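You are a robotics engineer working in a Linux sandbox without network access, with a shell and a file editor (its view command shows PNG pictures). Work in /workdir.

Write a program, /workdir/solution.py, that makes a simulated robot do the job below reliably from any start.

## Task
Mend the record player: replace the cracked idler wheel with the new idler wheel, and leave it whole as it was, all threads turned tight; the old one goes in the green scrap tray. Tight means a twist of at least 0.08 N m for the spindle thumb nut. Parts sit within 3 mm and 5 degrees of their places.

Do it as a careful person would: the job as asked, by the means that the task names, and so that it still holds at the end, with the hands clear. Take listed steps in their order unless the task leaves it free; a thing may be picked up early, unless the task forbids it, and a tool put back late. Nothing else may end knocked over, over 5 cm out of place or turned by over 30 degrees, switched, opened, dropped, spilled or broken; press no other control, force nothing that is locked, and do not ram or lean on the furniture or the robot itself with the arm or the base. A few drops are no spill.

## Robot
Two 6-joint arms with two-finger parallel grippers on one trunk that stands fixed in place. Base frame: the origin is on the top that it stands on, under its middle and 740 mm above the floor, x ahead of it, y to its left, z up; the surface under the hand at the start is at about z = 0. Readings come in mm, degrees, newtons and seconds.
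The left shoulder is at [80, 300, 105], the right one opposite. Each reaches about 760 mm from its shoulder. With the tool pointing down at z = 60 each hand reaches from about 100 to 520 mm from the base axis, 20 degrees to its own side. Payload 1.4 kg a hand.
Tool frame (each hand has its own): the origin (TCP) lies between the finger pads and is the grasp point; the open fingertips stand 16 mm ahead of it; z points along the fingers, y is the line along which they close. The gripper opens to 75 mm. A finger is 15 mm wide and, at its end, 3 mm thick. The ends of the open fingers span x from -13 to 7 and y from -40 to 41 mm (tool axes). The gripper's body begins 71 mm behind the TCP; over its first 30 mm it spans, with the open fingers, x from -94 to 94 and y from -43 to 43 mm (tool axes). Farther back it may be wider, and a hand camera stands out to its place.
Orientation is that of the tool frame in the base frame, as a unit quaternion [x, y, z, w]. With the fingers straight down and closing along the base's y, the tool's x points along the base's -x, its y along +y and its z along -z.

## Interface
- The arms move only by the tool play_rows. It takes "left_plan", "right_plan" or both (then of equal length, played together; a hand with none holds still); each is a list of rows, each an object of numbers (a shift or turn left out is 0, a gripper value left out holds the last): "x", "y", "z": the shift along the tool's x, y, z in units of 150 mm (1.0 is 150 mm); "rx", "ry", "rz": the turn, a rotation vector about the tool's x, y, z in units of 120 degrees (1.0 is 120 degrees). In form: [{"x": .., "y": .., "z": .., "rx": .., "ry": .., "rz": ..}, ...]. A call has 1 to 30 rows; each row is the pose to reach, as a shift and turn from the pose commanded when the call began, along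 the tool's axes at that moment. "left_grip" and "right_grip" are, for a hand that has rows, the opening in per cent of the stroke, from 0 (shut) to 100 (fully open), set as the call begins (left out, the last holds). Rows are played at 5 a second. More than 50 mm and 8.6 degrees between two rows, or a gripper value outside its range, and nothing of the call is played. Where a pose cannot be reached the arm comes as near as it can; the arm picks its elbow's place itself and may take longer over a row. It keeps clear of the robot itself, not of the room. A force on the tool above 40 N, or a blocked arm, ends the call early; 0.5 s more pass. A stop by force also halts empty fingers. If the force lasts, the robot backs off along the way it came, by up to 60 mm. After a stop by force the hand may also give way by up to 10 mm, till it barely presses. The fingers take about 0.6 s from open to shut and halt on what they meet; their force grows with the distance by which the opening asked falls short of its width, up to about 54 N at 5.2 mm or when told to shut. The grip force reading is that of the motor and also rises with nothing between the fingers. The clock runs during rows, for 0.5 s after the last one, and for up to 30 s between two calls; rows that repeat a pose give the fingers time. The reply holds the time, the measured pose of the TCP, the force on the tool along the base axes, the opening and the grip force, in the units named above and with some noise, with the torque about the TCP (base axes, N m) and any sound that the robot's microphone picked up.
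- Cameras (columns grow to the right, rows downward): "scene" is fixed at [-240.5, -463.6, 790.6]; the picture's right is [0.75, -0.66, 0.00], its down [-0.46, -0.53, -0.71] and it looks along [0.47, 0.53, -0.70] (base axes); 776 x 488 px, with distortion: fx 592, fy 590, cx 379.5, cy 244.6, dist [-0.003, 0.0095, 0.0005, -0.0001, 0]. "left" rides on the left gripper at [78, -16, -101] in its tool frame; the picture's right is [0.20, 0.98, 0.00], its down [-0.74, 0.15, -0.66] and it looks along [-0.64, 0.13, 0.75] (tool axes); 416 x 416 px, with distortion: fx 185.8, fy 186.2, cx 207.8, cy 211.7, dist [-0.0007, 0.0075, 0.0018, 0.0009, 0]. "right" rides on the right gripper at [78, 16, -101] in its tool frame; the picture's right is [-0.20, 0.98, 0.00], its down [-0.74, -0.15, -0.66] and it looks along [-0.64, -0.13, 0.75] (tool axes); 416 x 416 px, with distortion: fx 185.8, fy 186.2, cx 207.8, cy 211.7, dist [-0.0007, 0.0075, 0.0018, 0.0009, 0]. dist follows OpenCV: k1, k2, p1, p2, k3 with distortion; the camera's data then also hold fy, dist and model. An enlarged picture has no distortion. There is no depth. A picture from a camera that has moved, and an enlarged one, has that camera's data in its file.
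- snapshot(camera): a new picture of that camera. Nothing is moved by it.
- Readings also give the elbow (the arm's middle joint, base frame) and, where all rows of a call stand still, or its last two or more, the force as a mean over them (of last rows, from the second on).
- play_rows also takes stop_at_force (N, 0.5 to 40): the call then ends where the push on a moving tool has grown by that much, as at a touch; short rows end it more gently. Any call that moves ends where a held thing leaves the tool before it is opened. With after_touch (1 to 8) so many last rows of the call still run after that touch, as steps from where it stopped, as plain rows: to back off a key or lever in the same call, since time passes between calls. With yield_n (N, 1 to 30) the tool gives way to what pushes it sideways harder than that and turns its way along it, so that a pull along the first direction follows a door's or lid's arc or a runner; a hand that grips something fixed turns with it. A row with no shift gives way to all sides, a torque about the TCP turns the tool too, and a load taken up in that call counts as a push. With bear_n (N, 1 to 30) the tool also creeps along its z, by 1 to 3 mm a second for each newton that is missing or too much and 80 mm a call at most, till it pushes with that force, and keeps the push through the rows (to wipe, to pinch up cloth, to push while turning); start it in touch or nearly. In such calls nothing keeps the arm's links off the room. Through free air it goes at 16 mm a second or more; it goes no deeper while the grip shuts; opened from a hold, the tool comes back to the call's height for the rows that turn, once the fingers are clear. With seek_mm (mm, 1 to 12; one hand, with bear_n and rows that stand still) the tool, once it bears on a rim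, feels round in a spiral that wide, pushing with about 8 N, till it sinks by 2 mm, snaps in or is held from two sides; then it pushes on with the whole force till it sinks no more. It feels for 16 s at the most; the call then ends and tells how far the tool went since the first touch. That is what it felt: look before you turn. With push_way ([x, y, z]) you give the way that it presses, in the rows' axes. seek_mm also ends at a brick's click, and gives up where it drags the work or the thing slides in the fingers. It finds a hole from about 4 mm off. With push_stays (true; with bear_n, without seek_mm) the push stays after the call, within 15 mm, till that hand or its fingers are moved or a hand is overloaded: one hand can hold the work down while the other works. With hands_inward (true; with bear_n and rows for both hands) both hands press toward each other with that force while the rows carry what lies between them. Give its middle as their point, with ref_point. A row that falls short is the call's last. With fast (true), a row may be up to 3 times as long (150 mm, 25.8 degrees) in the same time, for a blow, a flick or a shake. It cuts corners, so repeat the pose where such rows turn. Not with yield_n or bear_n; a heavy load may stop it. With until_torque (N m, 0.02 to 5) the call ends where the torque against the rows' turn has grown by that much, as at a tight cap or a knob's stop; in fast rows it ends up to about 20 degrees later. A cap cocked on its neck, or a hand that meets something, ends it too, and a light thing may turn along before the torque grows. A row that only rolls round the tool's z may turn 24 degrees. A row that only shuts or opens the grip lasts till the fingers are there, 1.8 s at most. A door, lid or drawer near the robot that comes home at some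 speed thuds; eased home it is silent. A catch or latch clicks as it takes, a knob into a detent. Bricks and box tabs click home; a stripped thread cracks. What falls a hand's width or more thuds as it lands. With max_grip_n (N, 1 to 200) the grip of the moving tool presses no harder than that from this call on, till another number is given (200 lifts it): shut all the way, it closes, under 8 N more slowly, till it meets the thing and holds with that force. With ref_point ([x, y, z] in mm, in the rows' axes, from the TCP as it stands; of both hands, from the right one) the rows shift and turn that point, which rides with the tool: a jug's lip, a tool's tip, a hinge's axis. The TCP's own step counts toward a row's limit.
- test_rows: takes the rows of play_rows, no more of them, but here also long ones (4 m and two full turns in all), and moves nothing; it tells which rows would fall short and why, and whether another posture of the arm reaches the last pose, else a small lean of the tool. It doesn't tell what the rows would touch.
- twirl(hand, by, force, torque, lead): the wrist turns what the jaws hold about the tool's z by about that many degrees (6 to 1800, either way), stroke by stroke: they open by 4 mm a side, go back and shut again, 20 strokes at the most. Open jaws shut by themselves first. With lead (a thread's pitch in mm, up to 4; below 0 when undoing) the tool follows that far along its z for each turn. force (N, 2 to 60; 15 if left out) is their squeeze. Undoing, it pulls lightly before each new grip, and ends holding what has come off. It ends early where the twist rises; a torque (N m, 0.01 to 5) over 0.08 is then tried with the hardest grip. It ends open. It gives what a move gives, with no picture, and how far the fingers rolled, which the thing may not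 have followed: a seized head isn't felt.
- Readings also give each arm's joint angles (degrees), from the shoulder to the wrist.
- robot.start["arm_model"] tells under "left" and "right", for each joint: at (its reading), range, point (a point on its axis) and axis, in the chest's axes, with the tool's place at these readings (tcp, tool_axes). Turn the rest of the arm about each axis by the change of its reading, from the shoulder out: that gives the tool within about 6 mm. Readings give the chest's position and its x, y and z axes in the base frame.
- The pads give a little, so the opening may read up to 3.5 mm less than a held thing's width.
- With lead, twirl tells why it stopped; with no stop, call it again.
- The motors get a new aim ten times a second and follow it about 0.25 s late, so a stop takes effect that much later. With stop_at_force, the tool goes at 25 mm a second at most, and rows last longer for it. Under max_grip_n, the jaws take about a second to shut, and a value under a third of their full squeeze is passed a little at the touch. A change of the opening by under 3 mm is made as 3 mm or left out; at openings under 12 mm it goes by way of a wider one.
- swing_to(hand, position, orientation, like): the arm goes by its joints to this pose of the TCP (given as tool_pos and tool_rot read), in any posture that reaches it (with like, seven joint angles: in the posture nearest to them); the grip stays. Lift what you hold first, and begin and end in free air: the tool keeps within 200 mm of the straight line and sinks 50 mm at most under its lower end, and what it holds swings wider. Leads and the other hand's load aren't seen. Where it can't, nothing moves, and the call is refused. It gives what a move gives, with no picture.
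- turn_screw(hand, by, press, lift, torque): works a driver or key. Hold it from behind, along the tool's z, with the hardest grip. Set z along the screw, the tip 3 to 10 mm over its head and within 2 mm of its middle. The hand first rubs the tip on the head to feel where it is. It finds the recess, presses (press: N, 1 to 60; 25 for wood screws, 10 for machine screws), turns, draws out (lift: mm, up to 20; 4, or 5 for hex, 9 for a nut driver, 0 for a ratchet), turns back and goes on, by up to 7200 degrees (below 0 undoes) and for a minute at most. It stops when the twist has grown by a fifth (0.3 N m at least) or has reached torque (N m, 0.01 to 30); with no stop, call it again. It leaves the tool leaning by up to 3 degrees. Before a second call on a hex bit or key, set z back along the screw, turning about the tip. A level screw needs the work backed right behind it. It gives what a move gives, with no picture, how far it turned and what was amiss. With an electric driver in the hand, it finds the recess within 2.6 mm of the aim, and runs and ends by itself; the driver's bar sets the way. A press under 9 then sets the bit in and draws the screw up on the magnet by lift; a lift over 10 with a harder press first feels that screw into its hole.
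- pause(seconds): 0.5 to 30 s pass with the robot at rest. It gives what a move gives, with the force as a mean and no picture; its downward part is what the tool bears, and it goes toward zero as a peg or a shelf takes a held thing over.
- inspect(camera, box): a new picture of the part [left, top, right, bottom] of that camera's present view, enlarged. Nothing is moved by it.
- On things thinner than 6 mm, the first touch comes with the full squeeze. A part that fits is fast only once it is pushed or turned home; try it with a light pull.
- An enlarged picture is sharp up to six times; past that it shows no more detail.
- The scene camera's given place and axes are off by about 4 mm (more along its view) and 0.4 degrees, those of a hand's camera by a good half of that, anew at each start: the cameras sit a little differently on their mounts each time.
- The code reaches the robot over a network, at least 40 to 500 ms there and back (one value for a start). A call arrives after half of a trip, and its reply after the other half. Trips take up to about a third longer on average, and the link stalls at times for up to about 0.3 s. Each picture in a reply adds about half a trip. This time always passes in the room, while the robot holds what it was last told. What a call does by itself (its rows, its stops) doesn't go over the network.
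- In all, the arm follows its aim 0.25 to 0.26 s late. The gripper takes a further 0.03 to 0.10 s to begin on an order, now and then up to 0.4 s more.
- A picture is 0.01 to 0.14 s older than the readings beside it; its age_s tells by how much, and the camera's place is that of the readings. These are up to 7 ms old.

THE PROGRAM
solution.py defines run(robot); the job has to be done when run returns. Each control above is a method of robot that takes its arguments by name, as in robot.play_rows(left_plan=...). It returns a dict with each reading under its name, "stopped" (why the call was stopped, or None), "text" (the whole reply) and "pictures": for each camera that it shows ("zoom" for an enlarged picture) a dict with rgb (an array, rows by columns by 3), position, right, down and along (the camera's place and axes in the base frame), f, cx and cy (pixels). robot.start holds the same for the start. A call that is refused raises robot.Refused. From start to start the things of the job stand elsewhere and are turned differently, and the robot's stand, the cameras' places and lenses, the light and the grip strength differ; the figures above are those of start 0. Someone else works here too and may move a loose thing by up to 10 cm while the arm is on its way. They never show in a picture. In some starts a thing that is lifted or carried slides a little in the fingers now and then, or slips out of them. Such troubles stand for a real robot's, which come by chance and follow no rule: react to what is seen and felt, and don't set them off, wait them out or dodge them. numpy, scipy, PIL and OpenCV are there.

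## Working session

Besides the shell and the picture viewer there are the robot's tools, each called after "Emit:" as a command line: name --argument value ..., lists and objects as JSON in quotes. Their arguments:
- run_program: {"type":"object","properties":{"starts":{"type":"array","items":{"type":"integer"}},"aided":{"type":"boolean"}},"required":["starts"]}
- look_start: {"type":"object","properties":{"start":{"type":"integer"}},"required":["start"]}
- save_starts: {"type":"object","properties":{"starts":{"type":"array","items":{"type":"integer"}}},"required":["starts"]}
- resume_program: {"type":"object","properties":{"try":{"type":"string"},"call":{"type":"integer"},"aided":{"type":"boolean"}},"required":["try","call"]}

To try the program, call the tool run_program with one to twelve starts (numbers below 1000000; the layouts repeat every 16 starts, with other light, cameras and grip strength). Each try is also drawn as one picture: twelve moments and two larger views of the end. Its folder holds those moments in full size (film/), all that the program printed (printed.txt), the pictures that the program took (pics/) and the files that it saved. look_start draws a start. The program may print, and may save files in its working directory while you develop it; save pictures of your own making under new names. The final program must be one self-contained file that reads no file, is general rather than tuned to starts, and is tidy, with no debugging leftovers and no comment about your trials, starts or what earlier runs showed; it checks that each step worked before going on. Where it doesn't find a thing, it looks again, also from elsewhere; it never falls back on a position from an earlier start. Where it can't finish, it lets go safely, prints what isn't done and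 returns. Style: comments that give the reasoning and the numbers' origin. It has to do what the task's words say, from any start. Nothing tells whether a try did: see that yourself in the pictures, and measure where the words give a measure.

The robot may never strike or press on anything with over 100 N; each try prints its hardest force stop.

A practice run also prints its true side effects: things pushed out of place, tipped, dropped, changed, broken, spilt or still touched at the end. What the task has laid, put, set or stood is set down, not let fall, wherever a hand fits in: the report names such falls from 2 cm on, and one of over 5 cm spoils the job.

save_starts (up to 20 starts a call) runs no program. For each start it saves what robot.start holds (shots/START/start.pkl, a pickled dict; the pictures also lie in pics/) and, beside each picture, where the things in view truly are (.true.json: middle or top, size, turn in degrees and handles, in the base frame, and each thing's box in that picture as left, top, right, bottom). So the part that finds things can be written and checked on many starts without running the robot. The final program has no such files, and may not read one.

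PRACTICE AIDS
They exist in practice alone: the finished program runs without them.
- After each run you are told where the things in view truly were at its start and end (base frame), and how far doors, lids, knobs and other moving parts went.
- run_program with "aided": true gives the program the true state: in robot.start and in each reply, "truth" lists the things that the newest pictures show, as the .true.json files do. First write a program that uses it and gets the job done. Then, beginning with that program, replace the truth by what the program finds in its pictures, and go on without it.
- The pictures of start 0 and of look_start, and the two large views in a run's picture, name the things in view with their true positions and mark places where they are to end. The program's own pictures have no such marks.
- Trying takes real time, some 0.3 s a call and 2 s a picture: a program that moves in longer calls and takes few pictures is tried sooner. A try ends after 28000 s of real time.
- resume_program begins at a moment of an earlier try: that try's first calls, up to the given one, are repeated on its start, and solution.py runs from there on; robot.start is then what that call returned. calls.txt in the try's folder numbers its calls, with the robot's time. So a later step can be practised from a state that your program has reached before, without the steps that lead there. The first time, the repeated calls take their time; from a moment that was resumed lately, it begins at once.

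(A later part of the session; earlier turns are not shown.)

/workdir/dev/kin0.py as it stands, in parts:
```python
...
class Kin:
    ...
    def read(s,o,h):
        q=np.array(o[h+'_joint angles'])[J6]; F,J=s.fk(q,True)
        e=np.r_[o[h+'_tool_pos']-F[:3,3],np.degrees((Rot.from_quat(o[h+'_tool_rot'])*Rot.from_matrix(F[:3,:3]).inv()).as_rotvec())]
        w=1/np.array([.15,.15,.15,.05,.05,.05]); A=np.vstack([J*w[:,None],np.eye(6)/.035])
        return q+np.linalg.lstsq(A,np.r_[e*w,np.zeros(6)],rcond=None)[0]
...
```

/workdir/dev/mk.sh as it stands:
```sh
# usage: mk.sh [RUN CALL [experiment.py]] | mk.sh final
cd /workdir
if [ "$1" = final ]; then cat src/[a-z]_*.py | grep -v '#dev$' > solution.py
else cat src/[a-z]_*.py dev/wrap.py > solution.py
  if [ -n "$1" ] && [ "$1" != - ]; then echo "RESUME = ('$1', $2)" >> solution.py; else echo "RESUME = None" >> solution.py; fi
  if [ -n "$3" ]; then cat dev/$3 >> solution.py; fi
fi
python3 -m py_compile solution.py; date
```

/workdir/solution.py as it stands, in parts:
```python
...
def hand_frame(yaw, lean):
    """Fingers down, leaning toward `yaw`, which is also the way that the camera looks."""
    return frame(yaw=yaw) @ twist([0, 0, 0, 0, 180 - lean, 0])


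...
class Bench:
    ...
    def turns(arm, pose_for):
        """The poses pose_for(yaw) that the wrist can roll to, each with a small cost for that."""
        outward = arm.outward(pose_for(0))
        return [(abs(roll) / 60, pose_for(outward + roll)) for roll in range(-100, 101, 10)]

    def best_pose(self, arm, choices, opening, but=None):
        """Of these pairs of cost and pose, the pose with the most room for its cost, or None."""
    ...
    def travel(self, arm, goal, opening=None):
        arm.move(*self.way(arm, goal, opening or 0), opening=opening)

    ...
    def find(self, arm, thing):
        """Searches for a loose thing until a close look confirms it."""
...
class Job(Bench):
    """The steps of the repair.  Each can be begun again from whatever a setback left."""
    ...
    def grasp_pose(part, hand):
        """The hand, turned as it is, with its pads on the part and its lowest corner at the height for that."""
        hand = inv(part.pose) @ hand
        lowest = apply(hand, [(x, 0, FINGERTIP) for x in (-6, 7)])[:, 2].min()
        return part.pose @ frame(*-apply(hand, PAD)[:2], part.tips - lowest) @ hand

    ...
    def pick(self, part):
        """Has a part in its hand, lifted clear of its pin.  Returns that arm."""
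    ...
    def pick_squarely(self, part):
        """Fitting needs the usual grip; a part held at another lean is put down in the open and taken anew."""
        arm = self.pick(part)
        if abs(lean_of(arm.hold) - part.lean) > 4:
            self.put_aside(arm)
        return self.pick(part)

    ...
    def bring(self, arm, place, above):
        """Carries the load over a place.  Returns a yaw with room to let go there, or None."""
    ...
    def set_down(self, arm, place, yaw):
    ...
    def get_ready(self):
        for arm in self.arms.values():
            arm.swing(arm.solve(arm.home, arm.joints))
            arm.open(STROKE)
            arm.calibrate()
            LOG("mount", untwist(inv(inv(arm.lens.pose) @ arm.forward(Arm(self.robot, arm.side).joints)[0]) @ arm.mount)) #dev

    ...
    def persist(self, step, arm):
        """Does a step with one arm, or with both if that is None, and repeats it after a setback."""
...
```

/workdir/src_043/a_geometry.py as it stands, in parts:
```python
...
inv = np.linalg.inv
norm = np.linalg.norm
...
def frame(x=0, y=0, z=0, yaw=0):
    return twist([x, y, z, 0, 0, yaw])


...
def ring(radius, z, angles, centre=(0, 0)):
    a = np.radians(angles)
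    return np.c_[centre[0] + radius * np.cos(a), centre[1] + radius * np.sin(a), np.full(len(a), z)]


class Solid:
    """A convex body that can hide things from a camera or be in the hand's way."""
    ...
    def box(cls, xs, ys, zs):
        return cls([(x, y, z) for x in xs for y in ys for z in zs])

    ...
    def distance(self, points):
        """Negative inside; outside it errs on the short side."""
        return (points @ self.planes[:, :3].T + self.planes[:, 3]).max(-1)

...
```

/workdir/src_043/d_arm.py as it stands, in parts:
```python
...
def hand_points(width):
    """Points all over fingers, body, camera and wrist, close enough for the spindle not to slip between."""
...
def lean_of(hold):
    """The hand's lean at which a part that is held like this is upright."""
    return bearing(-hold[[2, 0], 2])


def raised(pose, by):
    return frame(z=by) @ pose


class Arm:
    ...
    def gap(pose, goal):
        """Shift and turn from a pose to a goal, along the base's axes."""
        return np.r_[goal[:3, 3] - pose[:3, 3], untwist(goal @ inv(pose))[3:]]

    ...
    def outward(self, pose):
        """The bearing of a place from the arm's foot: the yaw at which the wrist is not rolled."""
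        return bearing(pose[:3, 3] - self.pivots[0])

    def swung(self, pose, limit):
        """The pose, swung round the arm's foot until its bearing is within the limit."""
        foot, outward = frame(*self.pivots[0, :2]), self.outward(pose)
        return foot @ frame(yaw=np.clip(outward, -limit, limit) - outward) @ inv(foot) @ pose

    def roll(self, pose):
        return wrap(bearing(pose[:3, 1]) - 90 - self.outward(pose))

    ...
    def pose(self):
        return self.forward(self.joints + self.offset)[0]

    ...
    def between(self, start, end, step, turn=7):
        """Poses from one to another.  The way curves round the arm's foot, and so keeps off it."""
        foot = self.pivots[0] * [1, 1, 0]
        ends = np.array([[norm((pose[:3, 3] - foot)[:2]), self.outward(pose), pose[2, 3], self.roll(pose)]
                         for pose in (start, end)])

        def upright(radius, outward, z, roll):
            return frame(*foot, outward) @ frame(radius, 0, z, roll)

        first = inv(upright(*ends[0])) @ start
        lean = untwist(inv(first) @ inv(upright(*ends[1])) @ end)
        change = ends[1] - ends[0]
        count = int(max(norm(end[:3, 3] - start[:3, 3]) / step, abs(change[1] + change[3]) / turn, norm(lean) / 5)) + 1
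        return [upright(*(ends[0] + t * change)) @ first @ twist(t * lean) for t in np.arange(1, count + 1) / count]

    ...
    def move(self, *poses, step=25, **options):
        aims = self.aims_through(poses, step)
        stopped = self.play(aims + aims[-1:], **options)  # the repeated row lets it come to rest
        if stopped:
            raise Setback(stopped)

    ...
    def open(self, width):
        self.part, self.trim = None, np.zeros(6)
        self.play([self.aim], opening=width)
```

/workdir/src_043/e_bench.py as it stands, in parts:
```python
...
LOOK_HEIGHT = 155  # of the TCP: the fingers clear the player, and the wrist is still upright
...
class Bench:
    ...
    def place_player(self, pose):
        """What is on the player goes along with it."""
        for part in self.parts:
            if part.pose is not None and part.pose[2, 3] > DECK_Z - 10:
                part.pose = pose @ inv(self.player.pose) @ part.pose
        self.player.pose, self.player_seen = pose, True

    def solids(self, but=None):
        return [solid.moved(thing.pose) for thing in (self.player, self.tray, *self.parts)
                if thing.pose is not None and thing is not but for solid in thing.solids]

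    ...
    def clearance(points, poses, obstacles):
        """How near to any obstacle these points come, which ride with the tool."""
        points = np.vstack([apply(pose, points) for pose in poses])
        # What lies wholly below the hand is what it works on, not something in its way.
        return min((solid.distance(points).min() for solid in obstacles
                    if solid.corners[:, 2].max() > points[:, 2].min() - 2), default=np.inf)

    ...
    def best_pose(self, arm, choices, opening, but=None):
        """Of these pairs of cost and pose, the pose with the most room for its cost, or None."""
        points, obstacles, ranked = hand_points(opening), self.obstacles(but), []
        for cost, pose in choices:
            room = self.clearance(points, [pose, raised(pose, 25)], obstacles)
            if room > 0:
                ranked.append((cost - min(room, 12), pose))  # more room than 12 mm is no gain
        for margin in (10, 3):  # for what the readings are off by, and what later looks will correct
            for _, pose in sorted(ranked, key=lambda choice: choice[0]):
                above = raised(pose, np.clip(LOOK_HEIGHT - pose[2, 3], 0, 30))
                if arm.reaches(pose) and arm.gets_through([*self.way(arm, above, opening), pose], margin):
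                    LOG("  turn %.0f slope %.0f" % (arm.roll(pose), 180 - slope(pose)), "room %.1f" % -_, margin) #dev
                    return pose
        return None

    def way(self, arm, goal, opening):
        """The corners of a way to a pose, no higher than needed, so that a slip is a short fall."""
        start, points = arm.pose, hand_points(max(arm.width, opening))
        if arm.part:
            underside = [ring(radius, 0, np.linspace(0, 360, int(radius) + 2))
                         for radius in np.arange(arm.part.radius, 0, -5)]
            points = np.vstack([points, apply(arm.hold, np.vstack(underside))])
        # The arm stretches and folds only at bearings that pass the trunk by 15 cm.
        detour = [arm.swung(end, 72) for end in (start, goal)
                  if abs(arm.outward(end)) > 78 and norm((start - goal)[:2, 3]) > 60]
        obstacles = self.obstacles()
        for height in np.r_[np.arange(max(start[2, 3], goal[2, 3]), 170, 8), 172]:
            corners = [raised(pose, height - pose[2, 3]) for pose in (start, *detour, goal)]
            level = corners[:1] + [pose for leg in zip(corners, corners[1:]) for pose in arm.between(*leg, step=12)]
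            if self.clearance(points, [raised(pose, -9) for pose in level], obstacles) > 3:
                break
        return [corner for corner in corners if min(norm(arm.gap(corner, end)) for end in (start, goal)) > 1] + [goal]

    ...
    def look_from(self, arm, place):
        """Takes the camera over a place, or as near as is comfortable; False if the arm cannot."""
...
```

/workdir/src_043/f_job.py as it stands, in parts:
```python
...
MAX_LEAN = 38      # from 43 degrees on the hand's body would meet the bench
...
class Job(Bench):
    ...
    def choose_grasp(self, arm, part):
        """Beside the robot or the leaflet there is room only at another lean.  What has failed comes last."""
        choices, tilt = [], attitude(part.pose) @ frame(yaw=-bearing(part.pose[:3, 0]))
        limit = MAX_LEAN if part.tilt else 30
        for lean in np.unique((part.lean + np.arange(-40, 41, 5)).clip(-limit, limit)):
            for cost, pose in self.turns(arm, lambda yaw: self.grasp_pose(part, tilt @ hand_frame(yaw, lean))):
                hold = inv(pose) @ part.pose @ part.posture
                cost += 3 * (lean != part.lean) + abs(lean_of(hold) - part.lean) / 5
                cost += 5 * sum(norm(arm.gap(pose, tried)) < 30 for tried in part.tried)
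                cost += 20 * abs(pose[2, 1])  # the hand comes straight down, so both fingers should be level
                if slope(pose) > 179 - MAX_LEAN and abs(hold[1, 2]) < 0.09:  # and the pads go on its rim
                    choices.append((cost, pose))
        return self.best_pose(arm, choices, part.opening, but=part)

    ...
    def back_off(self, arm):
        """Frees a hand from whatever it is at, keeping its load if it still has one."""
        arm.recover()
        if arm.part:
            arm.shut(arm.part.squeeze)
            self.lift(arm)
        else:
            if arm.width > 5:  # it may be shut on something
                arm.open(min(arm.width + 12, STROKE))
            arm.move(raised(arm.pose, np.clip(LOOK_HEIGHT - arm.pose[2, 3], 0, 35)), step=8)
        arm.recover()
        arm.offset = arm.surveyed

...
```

```bash
cd /workdir && cp -r src src_045 && python3 - <<'E'
import re
def sub(f,a,b):
    s=open(f).read(); assert s.count(a)==1,(f,a,s.count(a)); open(f,'w').write(s.replace(a,b))
import glob
d=[f for f in glob.glob('src/d_*.py')][0]
sub(d,'''    def roll(self, pose):
''','''    def is_by_foot(self, pose):
        """There the upper arm hangs over the hand's camera, and lets the hand rise only by some 5 cm."""
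        return norm((pose[:3, 3] - self.pivots[0])[:2]) < 105

    def stood_off(self, pose):
        """Where the hand comes from and goes to on a slant, if the pose is by the foot; else the pose itself."""
        return frame(*ring(80, 40, [self.outward(pose)])[0]) @ pose if self.is_by_foot(pose) else pose

    def roll(self, pose):
''')
e='src/e_bench.py'
sub(e,'''room = self.clearance(points, [pose, raised(pose, 25)], obstacles)''','''room = self.clearance(points, [pose, raised(pose, 25), arm.stood_off(raised(pose, 25))], obstacles)''')
sub(e,'''        start, points = arm.pose, hand_points(max(arm.width, opening))
''','''        start, end, points = arm.stood_off(arm.pose), arm.stood_off(goal), hand_points(max(arm.width, opening))
''')
sub(e,'''        detour = [arm.swung(end, 72) for end in (start, goal)
                  if abs(arm.outward(end)) > 78 and norm((start - goal)[:2, 3]) > 60]''','''        detour = [arm.swung(pose, 72) for pose in (start, end)
                  if abs(arm.outward(pose)) > 78 and norm((start - end)[:2, 3]) > 60]''')
sub(e,'''max(start[2, 3], goal[2, 3]), 170''','''max(start[2, 3], end[2, 3]), 170''')
sub(e,'''for pose in (start, *detour, goal)]''','''for pose in (start, *detour, end)]''')
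sub(e,'''        return [corner for corner in corners if min(norm(arm.gap(corner, end)) for end in (start, goal)) > 1] + [goal]''','''        stops = [arm.pose, start, *corners, end, goal]
        return [stop for last, stop in zip(stops, stops[1:]) if norm(arm.gap(last, stop)) > 1] or [goal]''')
f='src/f_job.py'
sub(f,'''        limit = MAX_LEAN if part.tilt else 30
''','''        limit = MAX_LEAN if part.tilt or arm.is_by_foot(part.pose) else 30
''')
sub(f,'''            arm.move(raised(arm.pose, np.clip(LOOK_HEIGHT - arm.pose[2, 3], 0, 35)), step=8)
''','''            ceiling = 45 if arm.is_by_foot(arm.pose) else LOOK_HEIGHT
            arm.move(raised(arm.pose, np.clip(ceiling - arm.pose[2, 3], 0, 35)), step=8)
''')
E
grep -n "np.arange(-40, 41, 5)" src/f_job.py; sed -n '/def way/,/def travel/p' src/e_bench.py
```

```text
27:        for lean in np.unique((part.lean + np.arange(-40, 41, 5)).clip(-limit, limit)):
    def way(self, arm, goal, opening):
        """The corners of a way to a pose, no higher than needed, so that a slip is a short fall."""
        start, end, points = arm.stood_off(arm.pose), arm.stood_off(goal), hand_points(max(arm.width, opening))
        if arm.part:
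            underside = [ring(radius, 0, np.linspace(0, 360, int(radius) + 2))
                         for radius in np.arange(arm.part.radius, 0, -5)]
            points = np.vstack([points, apply(arm.hold, np.vstack(underside))])
        # The arm stretches and folds only at bearings that pass the trunk by 15 cm.
        detour = [arm.swung(pose, 72) for pose in (start, end)
                  if abs(arm.outward(pose)) > 78 and norm((start - end)[:2, 3]) > 60]
        obstacles = self.obstacles()
        for height in np.r_[np.arange(max(start[2, 3], end[2, 3]), 170, 8), 172]:
            corners = [raised(pose, height - pose[2, 3]) for pose in (start, *detour, end)]
            level = corners[:1] + [pose for leg in zip(corners, corners[1:]) for pose in arm.between(*leg, step=12)]
            if self.clearance(points, [raised(pose, -9) for pose in level], obstacles) > 3:
                break
        stops = [arm.pose, start, *corners, end, goal]
        return [stop for last, stop in zip(stops, stops[1:]) if norm(arm.gap(last, stop)) > 1] or [goal]

    def travel(self, arm, goal, opening=None):
```

```bash
cd /workdir && rm -r src && cp -r src_045 src && python3 - <<'E'
import glob
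def sub(f,a,b):
    s=open(f).read(); assert s.count(a)==1,(f,a,s.count(a)); open(f,'w').write(s.replace(a,b))
d=glob.glob('src/d_*.py')[0]
sub(d,'''    def roll(self, pose):
''','''    def radius(self, pose):
        return norm((pose[:3, 3] - self.pivots[0])[:2])

    def stood_off(self, pose):
        """Near the foot the upper arm hangs over the camera, so the hand comes and goes on a slant from here."""
        out = max(160 - self.radius(pose), 0)
        return frame(*ring(out, out / 2, [self.outward(pose)])[0]) @ pose

    def roll(self, pose):
''')
sub(d,'''        ends = np.array([[norm((pose[:3, 3] - foot)[:2]), self.outward(pose), pose[2, 3], self.roll(pose)]
                         for pose in (start, end)])
''','''        ends = np.array([[self.radius(pose), self.outward(pose), pose[2, 3], self.roll(pose)] for pose in (start, end)])
''')
e='src/e_bench.py'
sub(e,'''room = self.clearance(points, [pose, raised(pose, 25)], obstacles)''','''room = self.clearance(points, [pose, raised(pose, 25), arm.stood_off(raised(pose, 25))], obstacles)''')
sub(e,'''        start, points = arm.pose, hand_points(max(arm.width, opening))
''','''        start, end, points = arm.stood_off(arm.pose), arm.stood_off(goal), hand_points(max(arm.width, opening))
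''')
sub(e,'''        detour = [arm.swung(end, 72) for end in (start, goal)
                  if abs(arm.outward(end)) > 78 and norm((start - goal)[:2, 3]) > 60]''','''        detour = [arm.swung(pose, 72) for pose in (start, end)
                  if abs(arm.outward(pose)) > 78 and norm((start - end)[:2, 3]) > 60]''')
sub(e,'''max(start[2, 3], goal[2, 3]), 170''','''max(start[2, 3], end[2, 3]), 170''')
sub(e,'''for pose in (start, *detour, goal)]''','''for pose in (start, *detour, end)]''')
sub(e,'''        return [corner for corner in corners if min(norm(arm.gap(corner, end)) for end in (start, goal)) > 1] + [goal]''','''        return [corner for corner in (start, *corners, end)
                if min(norm(arm.gap(corner, pose)) for pose in (arm.pose, goal)) > 1] + [goal]''')
f='src/f_job.py'
sub(f,'''        limit = MAX_LEAN if part.tilt else 30
''','''        limit = MAX_LEAN if part.tilt or arm.radius(part.pose) < 100 else 30
''')
sub(f,'np.arange(-40, 41, 5)','np.arange(-50, 41, 5)')
sub(f,'''            arm.move(raised(arm.pose, np.clip(LOOK_HEIGHT - arm.pose[2, 3], 0, 35)), step=8)
''','''            pose, z = arm.pose, arm.pose[2, 3]  # straight up at first, if it is round something on the bench
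            arm.move(raised(pose, max(30 - z, 0)), arm.stood_off(raised(pose, np.clip(LOOK_HEIGHT - z, 0, 35))), step=8)
''')
E
cat > dev/x14.py <<'E'
def EXPERIMENT(job,tag):
    arm=job.arms['right']; w=job.new_wheel
    job.look_from(arm,np.array([180,-170,0.]))
    job.place_player(frame(216,66,0,-87))
    global LOG
    log=LOG
    for off in (np.zeros(6),):
      arm.offset=off
      xs=range(-30,216,15)
      log('     '+''.join('%8d'%x for x in xs))
      for y in range(-60,-346,-15):
        row=''
        for x in xs:
            w.pose=frame(x,y,0); p=np.array([[x,y,5.]])
            real=[s.distance(p)[0]-22 for s in job.solids(w)]+[np.hypot(x,y)-47-22, Solid.box((20,100),(-400,-200),(0,15)).distance(p)[0]-24, np.hypot(x-208,y+390)-75]
            if min(real)<0: row+='       #'; continue
            LOG=lambda *a,**k:None
            pose=job.choose_grasp(arm,w)
            LOG=log
            row+='    ----' if pose is None else '%4d/%3d'%(arm.roll(pose),round(lean_of(inv(pose)@w.pose)))
        log('%4d'%y,row)
E
sh dev/mk.sh 044_start126 200 x14.py
```

```text
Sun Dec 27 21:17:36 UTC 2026
```

Emit:
resume_program --try "044_start126" --call 200

```text
start 126: the program ran to its end; ended at 1433 s after 2736 calls; force stops 0; side effects: none; picture: runs/048_start126/film.png
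truly, at the start (base frame, mm): portable record player middle [235.0, 74.0, 56.0], turned -59.0 degrees; new idler wheel middle [109.0, -171.0, 5.0], turned -93.0 degrees; turntable platter middle [222.0, 103.0, 82.0], turned -59.0 degrees; spindle thumb nut middle [222.0, 103.0, 108.0], turned -59.0 degrees; scrap top [263.0, -175.0, 4.0], turned -90.0 degrees; tent card middle [428.0, -400.0, 25.0], turned -90.0 degrees; green scrap tray middle [263.0, -175.0, 11.0], turned -90.0 degrees; finished oil lamp middle [448.0, -520.0, 111.0], turned -120.0 degrees; shade ring middle [208.0, -390.0, 5.0], turned -70.0 degrees; leaflet middle [507.0, 21.0, 133.0], turned -90.0 degrees; china lamp font middle [178.0, -580.0, 48.0], turned -90.0 degrees; lamp burner middle [81.0, -446.0, 20.0], turned 50.0 degrees
truly, at the end (base frame, mm): portable record player middle [235.0, 74.0, 56.0], turned -59.0 degrees; new idler wheel middle [109.0, -171.0, 5.0], turned -93.0 degrees; turntable platter middle [237.0, 333.0, 20.0], turned 14.0 degrees; idler clip middle [171.0, 115.0, 63.0], turned -70.0 degrees; spindle thumb nut middle [332.0, 229.0, 6.0], turned -82.0 degrees; cracked idler wheel middle [255.0, -178.0, 9.0], turned -145.0 degrees; scrap top [263.0, -175.0, 4.0], turned -90.0 degrees; green scrap tray middle [263.0, -175.0, 11.0], turned -90.0 degrees; shade ring middle [208.0, -390.0, 5.0], turned -70.0 degrees; leaflet middle [507.0, 21.0, 133.0], turned -90.0 degrees; tent card middle [428.0, -400.0, 25.0], turned -90.0 degrees; china lamp font middle [178.0, -580.0, 48.0], turned -90.0 degrees
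```

```bash
cd /workdir; cat $(ls -d runs/048*)/log.txt | cut -d' ' -f3- | cut -c1-220
```

```text
  turn 0 slope 0 room 12.0 10
          -30     -15       0      15      30      45      60      75      90     105     120     135     150     165     180     195     210
 -60        #       #       #       #       #  32/ 30    ----    ----    ----       #       #       #       #       #       #       #       #
 -75     ---- -19/ 30  -8/ 30  -8/ 30  11/ 25  31/ 25  41/ 20    ---- -69/ 15       #       #       #       #       #       #       #       #
 -90  -19/ 30 -19/ 30  -8/ 30  -8/ 30  32/ 25  32/ 25  21/ 20 -39/ 30 -59/ 25       #       #       #       #       #       #       #       #
-105  -19/ 25  -8/ 25 -19/ 25 -19/ 25  32/ 25  32/ 25 -59/ 15 -49/ 20 -49/ 20       #       #       #       #       #       #       #       #
-120   81/ 10  80/  5 -29/ 20 -90/ 10 -69/ 10 -49/ 10  31/ 10 -39/ 15 -29/ 20 -29/ 20  -9/ 10  32/ 30  32/ 30  32/ 30  42/ 30 -99/-30       #
-135   30/ 10  30/ 10  41/ 10  51/ 10  61/ 10 -39/ 10  41/ 10  41/ 10 -39/ 15 -39/ 25 -29/ 30  42/ 25  32/ 25  32/ 25  31/ 25  82/ 25       #
-150  -29/ 10 -29/ 10  41/ 10  41/ 10  50/  5 -40/  0 -39/  5  39/ -5 -39/ 10 -39/ 20 -59/ 10 -59/ 10  42/ 20  31/ 15 -49/ 10 -50/ 10       #
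-165  -39/ 10  51/ 10  51/ 10  51/ 10 -20/ -5 -20/ -5 -30/-10 -30/ -5 -20/ -5 -39/ 15 -49/ 10 -49/ 10 -39/ 10 -39/ 10 -29/ 10 -39/ 10       #
-180   51/ 10  51/ 10       #       #       #       #       #       #       #       #       # -39/ 10 -39/ 10 -39/ 10 -29/ 10 -39/ 10       #
-195   51/ 10  50/  5       #       #       #       #       #       #       #       #       # -49/ 10 -39/ 10 -39/ 10 -39/ 10 -40/ 10       #
-210   50/  5  58/-10       #       #       #       #       #       #       #       #       # -50/  0 -39/ 10 -39/ 10 -40/ 10 -29/ 10       #
-225   58/-10  65/-25       #       #       #       #       #       #       #       #       # -59/-20 -50/  0 -50/ 10 -40/ 10 -40/ 10       #
-240   57/-15  25/-38       #       #       #       #       #       #       #       #       # -20/-30 -49/ -5 -50/  0 -40/ 10  50/ 10  40/ 10
-255  -10/-30    ----       #       #       #       #       #       #       #       #       # -29/-30 -58/-25 -49/ -5 -50/ 10  50/ 10  50/ 10
-270  -19/-30    ----       #       #       #       #       #       #       #       #       # -29/-35 -29/-30 -49/ -5 -50/  0 -40/ 10 -40/ 10
-285  -19/-30 -19/-35       #       #       #       #       #       #       #       #       # -28/-38 -28/-30 -58/-20 -50/  0 -40/ 10 -40/ 10
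-300  -18/-30 -27/-35       #       #       #       #       #       #       #       #       # -36/-35 -28/-30 -58/-20 -50/  0 -40/ 10 -40/ 10
-315     ----    ----       #       #       #       #       #       #       #       #       # -26/-35 -27/-30 -18/-25 -50/  0 -40/ 10 -40/ 10
-330   19/-38    ----       #       #       #       #       #       #       #       #       #    ---- -17/-30       #       #       #       #
-345     ----   2/-38       #       #       #       #       #       #       #       #       #  -7/-38       #       #       #       #       #
```

```bash
cd /workdir && sh dev/mk.sh
```

```text
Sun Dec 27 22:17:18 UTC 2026
```

Emit:
run_program --starts '[141,102,125,126,148,145]' --aided true

```text
start 141: the program ran to its end; ended at 580 s after 440 calls; force stops 0; side effects: none; picture: runs/049_start141/film.png
truly, at the start (base frame, mm): portable record player middle [214.0, 34.0, 56.0], turned -87.0 degrees; new idler wheel middle [135.0, -194.0, 5.0], turned -125.0 degrees; turntable platter middle [216.0, 66.0, 82.0], turned -87.0 degrees; spindle thumb nut middle [216.0, 66.0, 108.0], turned -87.0 degrees; scrap top [263.0, -175.0, 4.0], turned -90.0 degrees; tent card middle [428.0, -400.0, 25.0], turned -90.0 degrees; green scrap tray middle [263.0, -175.0, 11.0], turned -90.0 degrees; finished oil lamp middle [448.0, -520.0, 111.0], turned -120.0 degrees; shade ring middle [208.0, -390.0, 5.0], turned -70.0 degrees; leaflet middle [495.0, -19.0, 133.0], turned -82.0 degrees; china lamp font middle [178.0, -580.0, 48.0], turned -90.0 degrees; lamp burner middle [81.0, -446.0, 20.0], turned 50.0 degrees
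truly, at the end (base frame, mm): portable record player middle [214.0, 34.0, 56.0], turned -87.0 degrees; turntable platter middle [216.0, 66.0, 82.0], turned -88.0 degrees; spindle thumb nut middle [216.0, 66.0, 108.0], turned -23.0 degrees; cracked idler wheel middle [256.0, -177.0, 9.0], turned -145.0 degrees; scrap top [263.0, -175.0, 4.0], turned -90.0 degrees; shade ring middle [208.0, -390.0, 5.0], turned -70.0 degrees; green scrap tray middle [263.0, -175.0, 11.0], turned -90.0 degrees; tent card middle [428.0, -400.0, 25.0], turned -90.0 degrees; lamp burner middle [81.0, -446.0, 20.0], turned 50.0 degrees; finished oil lamp middle [448.0, -520.0, 111.0], turned -120.0 degrees; china lamp font middle [178.0, -580.0, 48.0], turned -90.0 degrees; leaflet middle [495.0, -19.0, 133.0], turned -82.0 degrees
The record player is mended.

start 102: the program ran to its end; ended at 692 s after 548 calls; force stops 0; side effects: none; picture: runs/049_start102/film.png
truly, at the start (base frame, mm): portable record player middle [270.0, 41.0, 56.0], turned -77.0 degrees; new idler wheel middle [157.0, -227.0, 5.0], turned -75.0 degrees; turntable platter middle [267.0, 73.0, 82.0], turned -77.0 degrees; spindle thumb nut middle [267.0, 73.0, 108.0], turned -77.0 degrees; scrap top [263.0, -175.0, 4.0], turned -90.0 degrees; tent card middle [428.0, -400.0, 25.0], turned -90.0 degrees; green scrap tray middle [263.0, -175.0, 11.0], turned -90.0 degrees; finished oil lamp middle [448.0, -520.0, 111.0], turned -120.0 degrees; shade ring middle [208.0, -390.0, 5.0], turned -70.0 degrees; leaflet middle [517.0, 42.0, 133.0], turned -90.0 degrees
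truly, at the end (base frame, mm): portable record player middle [270.0, 41.0, 56.0], turned -77.0 degrees; turntable platter middle [267.0, 74.0, 82.0], turned -78.0 degrees; spindle thumb nut middle [267.0, 73.0, 108.0], turned 35.0 degrees; cracked idler wheel middle [258.0, -178.0, 9.0], turned -148.0 degrees; scrap top [263.0, -175.0, 4.0], turned -90.0 degrees; shade ring middle [208.0, -390.0, 5.0], turned -70.0 degrees; green scrap tray middle [263.0, -175.0, 11.0], turned -90.0 degrees; tent card middle [428.0, -400.0, 25.0], turned -90.0 degrees; finished oil lamp middle [448.0, -520.0, 111.0], turned -120.0 degrees; china lamp font middle [178.0, -580.0, 48.0], turned -90.0 degrees; leaflet middle [517.0, 42.0, 133.0], turned -90.0 degrees
The record player is mended.

start 125: the program ran to its end; ended at 657 s after 462 calls; force stops 0; side effects: none; picture: runs/049_start125/film.png
truly, at the start (base frame, mm): portable record player middle [214.0, 34.0, 56.0], turned -87.0 degrees; new idler wheel middle [135.0, -194.0, 5.0], turned -125.0 degrees; turntable platter middle [216.0, 66.0, 82.0], turned -87.0 degrees; spindle thumb nut middle [216.0, 66.0, 108.0], turned -87.0 degrees; scrap top [263.0, -175.0, 4.0], turned -90.0 degrees; tent card middle [428.0, -400.0, 25.0], turned -90.0 degrees; green scrap tray middle [263.0, -175.0, 11.0], turned -90.0 degrees; finished oil lamp middle [448.0, -520.0, 111.0], turned -120.0 degrees; shade ring middle [208.0, -390.0, 5.0], turned -70.0 degrees; leaflet middle [495.0, -19.0, 133.0], turned -82.0 degrees; china lamp font middle [178.0, -580.0, 48.0], turned -90.0 degrees; lamp burner middle [81.0, -446.0, 20.0], turned 50.0 degrees
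truly, at the end (base frame, mm): portable record player middle [214.0, 34.0, 56.0], turned -87.0 degrees; turntable platter middle [217.0, 66.0, 82.0], turned -89.0 degrees; spindle thumb nut middle [216.0, 66.0, 108.0], turned -36.0 degrees; cracked idler wheel middle [256.0, -177.0, 9.0], turned -146.0 degrees; scrap top [263.0, -175.0, 4.0], turned -90.0 degrees; shade ring middle [208.0, -390.0, 5.0], turned -70.0 degrees; green scrap tray middle [263.0, -175.0, 11.0], turned -90.0 degrees; tent card middle [428.0, -400.0, 25.0], turned -90.0 degrees; lamp burner middle [81.0, -446.0, 20.0], turned 50.0 degrees; finished oil lamp middle [448.0, -520.0, 111.0], turned -120.0 degrees; china lamp font middle [178.0, -580.0, 48.0], turned -90.0 degrees; leaflet middle [495.0, -19.0, 133.0], turned -82.0 degrees
The record player is mended.

start 126: the program ran to its end; ended at 621 s after 486 calls; force stops 0; side effects: none; picture: runs/049_start126/film.png
truly, at the start (base frame, mm): portable record player middle [235.0, 74.0, 56.0], turned -59.0 degrees; new idler wheel middle [109.0, -171.0, 5.0], turned -93.0 degrees; turntable platter middle [222.0, 103.0, 82.0], turned -59.0 degrees; spindle thumb nut middle [222.0, 103.0, 108.0], turned -59.0 degrees; scrap top [263.0, -175.0, 4.0], turned -90.0 degrees; tent card middle [428.0, -400.0, 25.0], turned -90.0 degrees; green scrap tray middle [263.0, -175.0, 11.0], turned -90.0 degrees; finished oil lamp middle [448.0, -520.0, 111.0], turned -120.0 degrees; shade ring middle [208.0, -390.0, 5.0], turned -70.0 degrees; leaflet middle [507.0, 21.0, 133.0], turned -90.0 degrees; china lamp font middle [178.0, -580.0, 48.0], turned -90.0 degrees; lamp burner middle [81.0, -446.0, 20.0],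 turned 50.0 degrees
truly, at the end (base frame, mm): portable record player middle [235.0, 74.0, 56.0], turned -59.0 degrees; turntable platter middle [222.0, 104.0, 82.0], turned -60.0 degrees; spindle thumb nut middle [222.0, 103.0, 108.0], turned -23.0 degrees; cracked idler wheel middle [257.0, -177.0, 9.0], turned -144.0 degrees; scrap top [263.0, -176.0, 4.0], turned -90.0 degrees; shade ring middle [208.0, -390.0, 5.0], turned -70.0 degrees; green scrap tray middle [263.0, -176.0, 11.0], turned -90.0 degrees; tent card middle [428.0, -400.0, 25.0], turned -90.0 degrees; lamp burner middle [81.0, -446.0, 20.0], turned 50.0 degrees; china lamp font middle [178.0, -580.0, 48.0], turned -90.0 degrees; finished oil lamp middle [448.0, -520.0, 111.0], turned -120.0 degrees; leaflet middle [507.0, 21.0, 133.0], turned -90.0 degrees
The record player is mended.

start 148: the program ran to its end; ended at 658 s after 561 calls; force stops 0; side effects: none; picture: runs/049_start148/film.png
truly, at the start (base frame, mm): portable record player middle [249.0, 72.0, 56.0], turned -103.0 degrees; new idler wheel middle [152.0, -244.0, 5.0], turned -78.0 degrees; turntable platter middle [260.0, 103.0, 82.0], turned -103.0 degrees; spindle thumb nut middle [260.0, 103.0, 108.0], turned -103.0 degrees; scrap top [263.0, -175.0, 4.0], turned -90.0 degrees; tent card middle [428.0, -400.0, 25.0], turned -90.0 degrees; green scrap tray middle [263.0, -175.0, 11.0], turned -90.0 degrees; finished oil lamp middle [448.0, -520.0, 111.0], turned -120.0 degrees; shade ring middle [208.0, -390.0, 5.0], turned -70.0 degrees; leaflet middle [501.0, -5.0, 133.0], turned -91.0 degrees; china lamp font middle [178.0, -580.0, 48.0], turned -90.0 degrees; lamp burner middle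 [81.0, -446.0, 20.0], turned 50.0 degrees
truly, at the end (base frame, mm): portable record player middle [249.0, 72.0, 56.0], turned -103.0 degrees; turntable platter middle [260.0, 103.0, 82.0], turned -104.0 degrees; spindle thumb nut middle [260.0, 103.0, 108.0], turned -45.0 degrees; cracked idler wheel middle [257.0, -177.0, 9.0], turned -149.0 degrees; scrap top [263.0, -175.0, 4.0], turned -90.0 degrees; shade ring middle [208.0, -390.0, 5.0], turned -70.0 degrees; green scrap tray middle [263.0, -175.0, 11.0], turned -90.0 degrees; tent card middle [428.0, -400.0, 25.0], turned -90.0 degrees; lamp burner middle [81.0, -446.0, 20.0], turned 50.0 degrees; finished oil lamp middle [448.0, -520.0, 111.0], turned -120.0 degrees; china lamp font middle [178.0, -580.0, 48.0], turned -90.0 degrees; leaflet middle [501.0, -5.0, 133.0], turned -91.0 degrees
The record player is mended.

start 145: the program ran to its end; ended at 669 s after 549 calls; force stops 0; side effects: none; picture: runs/049_start145/film.png
truly, at the start (base frame, mm): portable record player middle [224.0, 50.0, 56.0], turned -60.0 degrees; new idler wheel middle [36.0, -159.0, 5.0], turned -87.0 degrees; turntable platter middle [211.0, 80.0, 82.0], turned -60.0 degrees; spindle thumb nut middle [211.0, 80.0, 108.0], turned -60.0 degrees; scrap top [263.0, -175.0, 4.0], turned -90.0 degrees; tent card middle [428.0, -400.0, 25.0], turned -90.0 degrees; green scrap tray middle [263.0, -175.0, 11.0], turned -90.0 degrees; finished oil lamp middle [448.0, -520.0, 111.0], turned -120.0 degrees; shade ring middle [208.0, -390.0, 5.0], turned -70.0 degrees; leaflet middle [514.0, -49.0, 133.0], turned -84.0 degrees; china lamp font middle [178.0, -580.0, 48.0], turned -90.0 degrees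; lamp burner middle [81.0, -446.0, 20.0], turned 50.0 degrees
truly, at the end (base frame, mm): portable record player middle [224.0, 50.0, 56.0], turned -60.0 degrees; turntable platter middle [211.0, 81.0, 82.0], turned -61.0 degrees; spindle thumb nut middle [212.0, 80.0, 108.0], turned -1.0 degrees; cracked idler wheel middle [257.0, -178.0, 9.0], turned -146.0 degrees; scrap top [263.0, -175.0, 4.0], turned -90.0 degrees; shade ring middle [208.0, -390.0, 5.0], turned -70.0 degrees; green scrap tray middle [263.0, -175.0, 11.0], turned -90.0 degrees; tent card middle [428.0, -400.0, 25.0], turned -90.0 degrees; lamp burner middle [81.0, -446.0, 20.0], turned 50.0 degrees; finished oil lamp middle [448.0, -520.0, 111.0], turned -120.0 degrees; china lamp font middle [178.0, -580.0, 48.0], turned -90.0 degrees; leaflet middle [514.0, -49.0, 133.0], turned -84.0 degrees
The record player is mended.
```

```bash
cd /workdir; for r in runs/049*; do echo "== $r"; awk '/CHECKPOINT 6/,/CHECKPOINT 7/' $r/log.txt | grep "turn \|found\|SETBACK\|!!\|reach\|shut" | cut -c1-150 | head -24; done
```

```text
== runs/049_start102
188 268s   turn 0 slope 0 room 12.0 10
193 273s   turn 0 slope 0 room 12.0 10
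196 280s   found new wheel [ 145.52 -229.16    0.  ] slope 0.0
208 280s   turn -50 slope 0 room 6.2 10
214 294s reach [ 0.22 -0.17  1.43  0.07 -0.08  0.1 ]
216 296s reach [-0.41 -0.39 -0.17  0.05 -0.34 -0.23]
217 298s shut new wheel 38.7
220 300s   turn 80 slope 0 room 10.7 10
228 315s   turn 0 slope 0 room 12.0 10
231 319s   found new wheel [ 140.13 -133.18    0.  ] slope 0.0
232 319s   turn 101 slope 10 room 10.3 10
238 332s reach [ 0.22  0.75  1.37  0.24 -0.12  0.19]
240 334s reach [ 0.89  0.45 -0.06  0.4   0.   -0.54]
241 336s shut new wheel 38.7
244 338s   turn 10 slope 10 room 11.7 10
== runs/049_start125
196 303s   turn 0 slope 0 room 12.0 10
199 309s   found new wheel [ 123.76 -199.42    0.  ] slope 0.0
200 309s   turn -50 slope 10 room 11.2 10
206 321s reach [ 0.27  0.32 -0.72  0.25 -0.27  0.28]
207 324s shut new wheel 37.8
210 326s   turn -10 slope 10 room 11.8 10
== runs/049_start126
191 271s   turn 0 slope 0 room 12.0 10
194 276s   found new wheel [ 124.69 -174.15    0.  ] slope 0.0
195 276s   turn -40 slope 10 room 11.3 10
197 284s SETBACK the new wheel is not where it was
202 289s   turn 0 slope 0 room 12.0 10
205 292s   found new wheel [ 183.05 -234.3     0.  ] slope 0.0
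206 292s   turn -40 slope 10 room 11.3 10
212 304s reach [-0.25  0.39  0.44  0.11 -0.42 -0.15]
213 306s shut new wheel 38.8
216 308s   turn 30 slope 10 room 11.5 10
== runs/049_start141
193 276s   turn 0 slope 0 room 12.0 10
196 281s   found new wheel [ 125.59 -197.85    0.  ] slope 0.0
197 281s   turn -50 slope 10 room 11.2 10
203 292s reach [ 0.52  0.93 -0.1   0.31 -0.28  0.1 ]
204 294s shut new wheel 37.8
207 296s   turn -10 slope 10 room 11.4 10
== runs/049_start145
195 271s   turn 0 slope 0 room 12.0 10
198 277s   found new wheel [  33.15 -163.2     0.  ] slope 0.0
208 277s   turn -20 slope 5 room -0.7 10
214 290s reach [-0.54 -0.3   1.43  0.1  -0.    0.08]
216 292s reach [ 0.34  0.1   0.18 -0.1   0.2  -0.07]
217 293s shut new wheel 37.8
220 296s   turn 100 slope 5 room 10.3 10
228 310s   turn 0 slope 0 room 12.0 10
231 315s   found new wheel [ 142.26 -135.34    0.  ] slope 0.0
233 315s   turn -19 slope 15 room 7.3 10
239 325s reach [-0.45  0.71  0.53  0.6  -0.3   0.18]
240 327s shut new wheel 37.8
243 329s   turn 21 slope 14 room 11.7 10
== runs/049_start148
192 278s   turn 0 slope 0 room 12.0 10
195 283s   found new wheel [ 152.62 -244.82    0.  ] slope 0.0
279 283s   turn -50 slope 10 room 2.5 10
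285 319s reach [ 2.05  0.74  0.72  0.01 -0.53 -0.23]
287 321s reach [-0.06 -0.49  0.08  0.05 -0.28 -0.07]
288 323s shut new wheel 38.9
291 325s   turn -60 slope 10 room 11.0 10
299 336s   turn 0 slope 0 room 12.0 10
302 340s   found new wheel [ 156.76 -131.29    0.  ] slope 0.0
304 340s   turn -10 slope 10 room 11.8 10
310 350s reach [-0.35  0.64  1.36  0.45 -0.16 -0.12]
312 353s reach [-0.15 -0.08 -1.25  0.17 -0.08  0.1 ]
314 355s reach [ 0.32  0.01 -0.18 -0.02 -0.03 -0.04]
315 357s shut new wheel 38.0
318 359s   turn -20 slope 10 room 11.7 10
```

```bash
cd /workdir && diff -r src_045 src | grep '^[<>]' | cut -c1-170; ls -d runs/05* 2>/dev/null; tail -2 solution.py
cat > dev/x15.py <<'E'
# the right hand lays the new wheel by its own foot, goes home, and has to fetch it again
def _run(robot):
    job=Job(robot); job.get_ready(); job.persist(job.survey,None); arm=job.arms['right']; w=job.new_wheel
    job.find(arm,job.tray)
    def truth():
        o=job.robot.snapshot(camera='scene')
        LOG("  truth",[(t['centre'],t['tilt']) for t in o.get('truth',[]) if 'new idler' in t['name']])
    def steep(arm,part):
        return job.best_pose(arm,job.turns(arm,lambda yaw: job.grasp_pose(part,hand_frame(yaw,-36))),part.opening,but=part)
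    def open_place(arm):
        job.pick_squarely(w); yaw=job.bring(arm,np.array([150,-215.,0]),20); job.set_down(arm,np.array([150,-215.,0]),yaw)
    def lay(place):
        def step(arm):
            job.choose_grasp=steep
            try: job.pick(w)
            finally: del job.choose_grasp
            for out in (0,4,8,12,16,24):
                p=np.array([place[0]+out,place[1],0.]); yaw=job.bring(arm,p,20)
                if yaw is not None: break
            job.set_down(arm,p,yaw); LOG('LAID',p); job.travel(arm,arm.home); truth()
        return step
    job.persist(open_place,arm)
    for place in [(130,-270),(130,-300)]:
        job.persist(lay(place),arm)
        job.persist(open_place,arm); LOG('FETCHED'); job.travel(arm,arm.home); truth()
    print('done')
E
sh dev/mk.sh - - x15.py
```

```text
>     def radius(self, pose):
>         return norm((pose[:3, 3] - self.pivots[0])[:2])
> 
>     def stood_off(self, pose):
>         """Near the foot the upper arm hangs over the camera, so the hand comes and goes on a slant from here."""
>         out = max(160 - self.radius(pose), 0)
>         return frame(*ring(out, out / 2, [self.outward(pose)])[0]) @ pose
> 
<         ends = np.array([[norm((pose[:3, 3] - foot)[:2]), self.outward(pose), pose[2, 3], self.roll(pose)]
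<                          for pose in (start, end)])
>         ends = np.array([[self.radius(pose), self.outward(pose), pose[2, 3], self.roll(pose)] for pose in (start, end)])
<             room = self.clearance(points, [pose, raised(pose, 25)], obstacles)
>             room = self.clearance(points, [pose, raised(pose, 25), arm.stood_off(raised(pose, 25))], obstacles)
<         start, points = arm.pose, hand_points(max(arm.width, opening))
>         start, end, points = arm.stood_off(arm.pose), arm.stood_off(goal), hand_points(max(arm.width, opening))
<         detour = [arm.swung(end, 72) for end in (start, goal)
<                   if abs(arm.outward(end)) > 78 and norm((start - goal)[:2, 3]) > 60]
>         detour = [arm.swung(pose, 72) for pose in (start, end)
>                   if abs(arm.outward(pose)) > 78 and norm((start - end)[:2, 3]) > 60]
<         for height in np.r_[np.arange(max(start[2, 3], goal[2, 3]), 170, 8), 172]:
<             corners = [raised(pose, height - pose[2, 3]) for pose in (start, *detour, goal)]
>         for height in np.r_[np.arange(max(start[2, 3], end[2, 3]), 170, 8), 172]:
>             corners = [raised(pose, height - pose[2, 3]) for pose in (start, *detour, end)]
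<         return [corner for corner in corners if min(norm(arm.gap(corner, end)) for end in (start, goal)) > 1] + [goal]
>         return [corner for corner in (start, *corners, end)
>                 if min(norm(arm.gap(corner, pose)) for pose in (arm.pose, goal)) > 1] + [goal]
<         limit = MAX_LEAN if part.tilt else 30
<         for lean in np.unique((part.lean + np.arange(-40, 41, 5)).clip(-limit, limit)):
>         limit = MAX_LEAN if part.tilt or arm.radius(part.pose) < 100 else 30
>         for lean in np.unique((part.lean + np.arange(-50, 41, 5)).clip(-limit, limit)):
<             arm.move(raised(arm.pose, np.clip(LOOK_HEIGHT - arm.pose[2, 3], 0, 35)), step=8)
>             pose, z = arm.pose, arm.pose[2, 3]  # straight up at first, if it is round something on the bench
>             arm.move(raised(pose, max(30 - z, 0)), arm.stood_off(raised(pose, np.clip(LOOK_HEIGHT - z, 0, 35))), step=8)
def EXPERIMENT(job, tag): FIRST[0]=tag; job.mend()
RESUME = None
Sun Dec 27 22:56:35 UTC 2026
```

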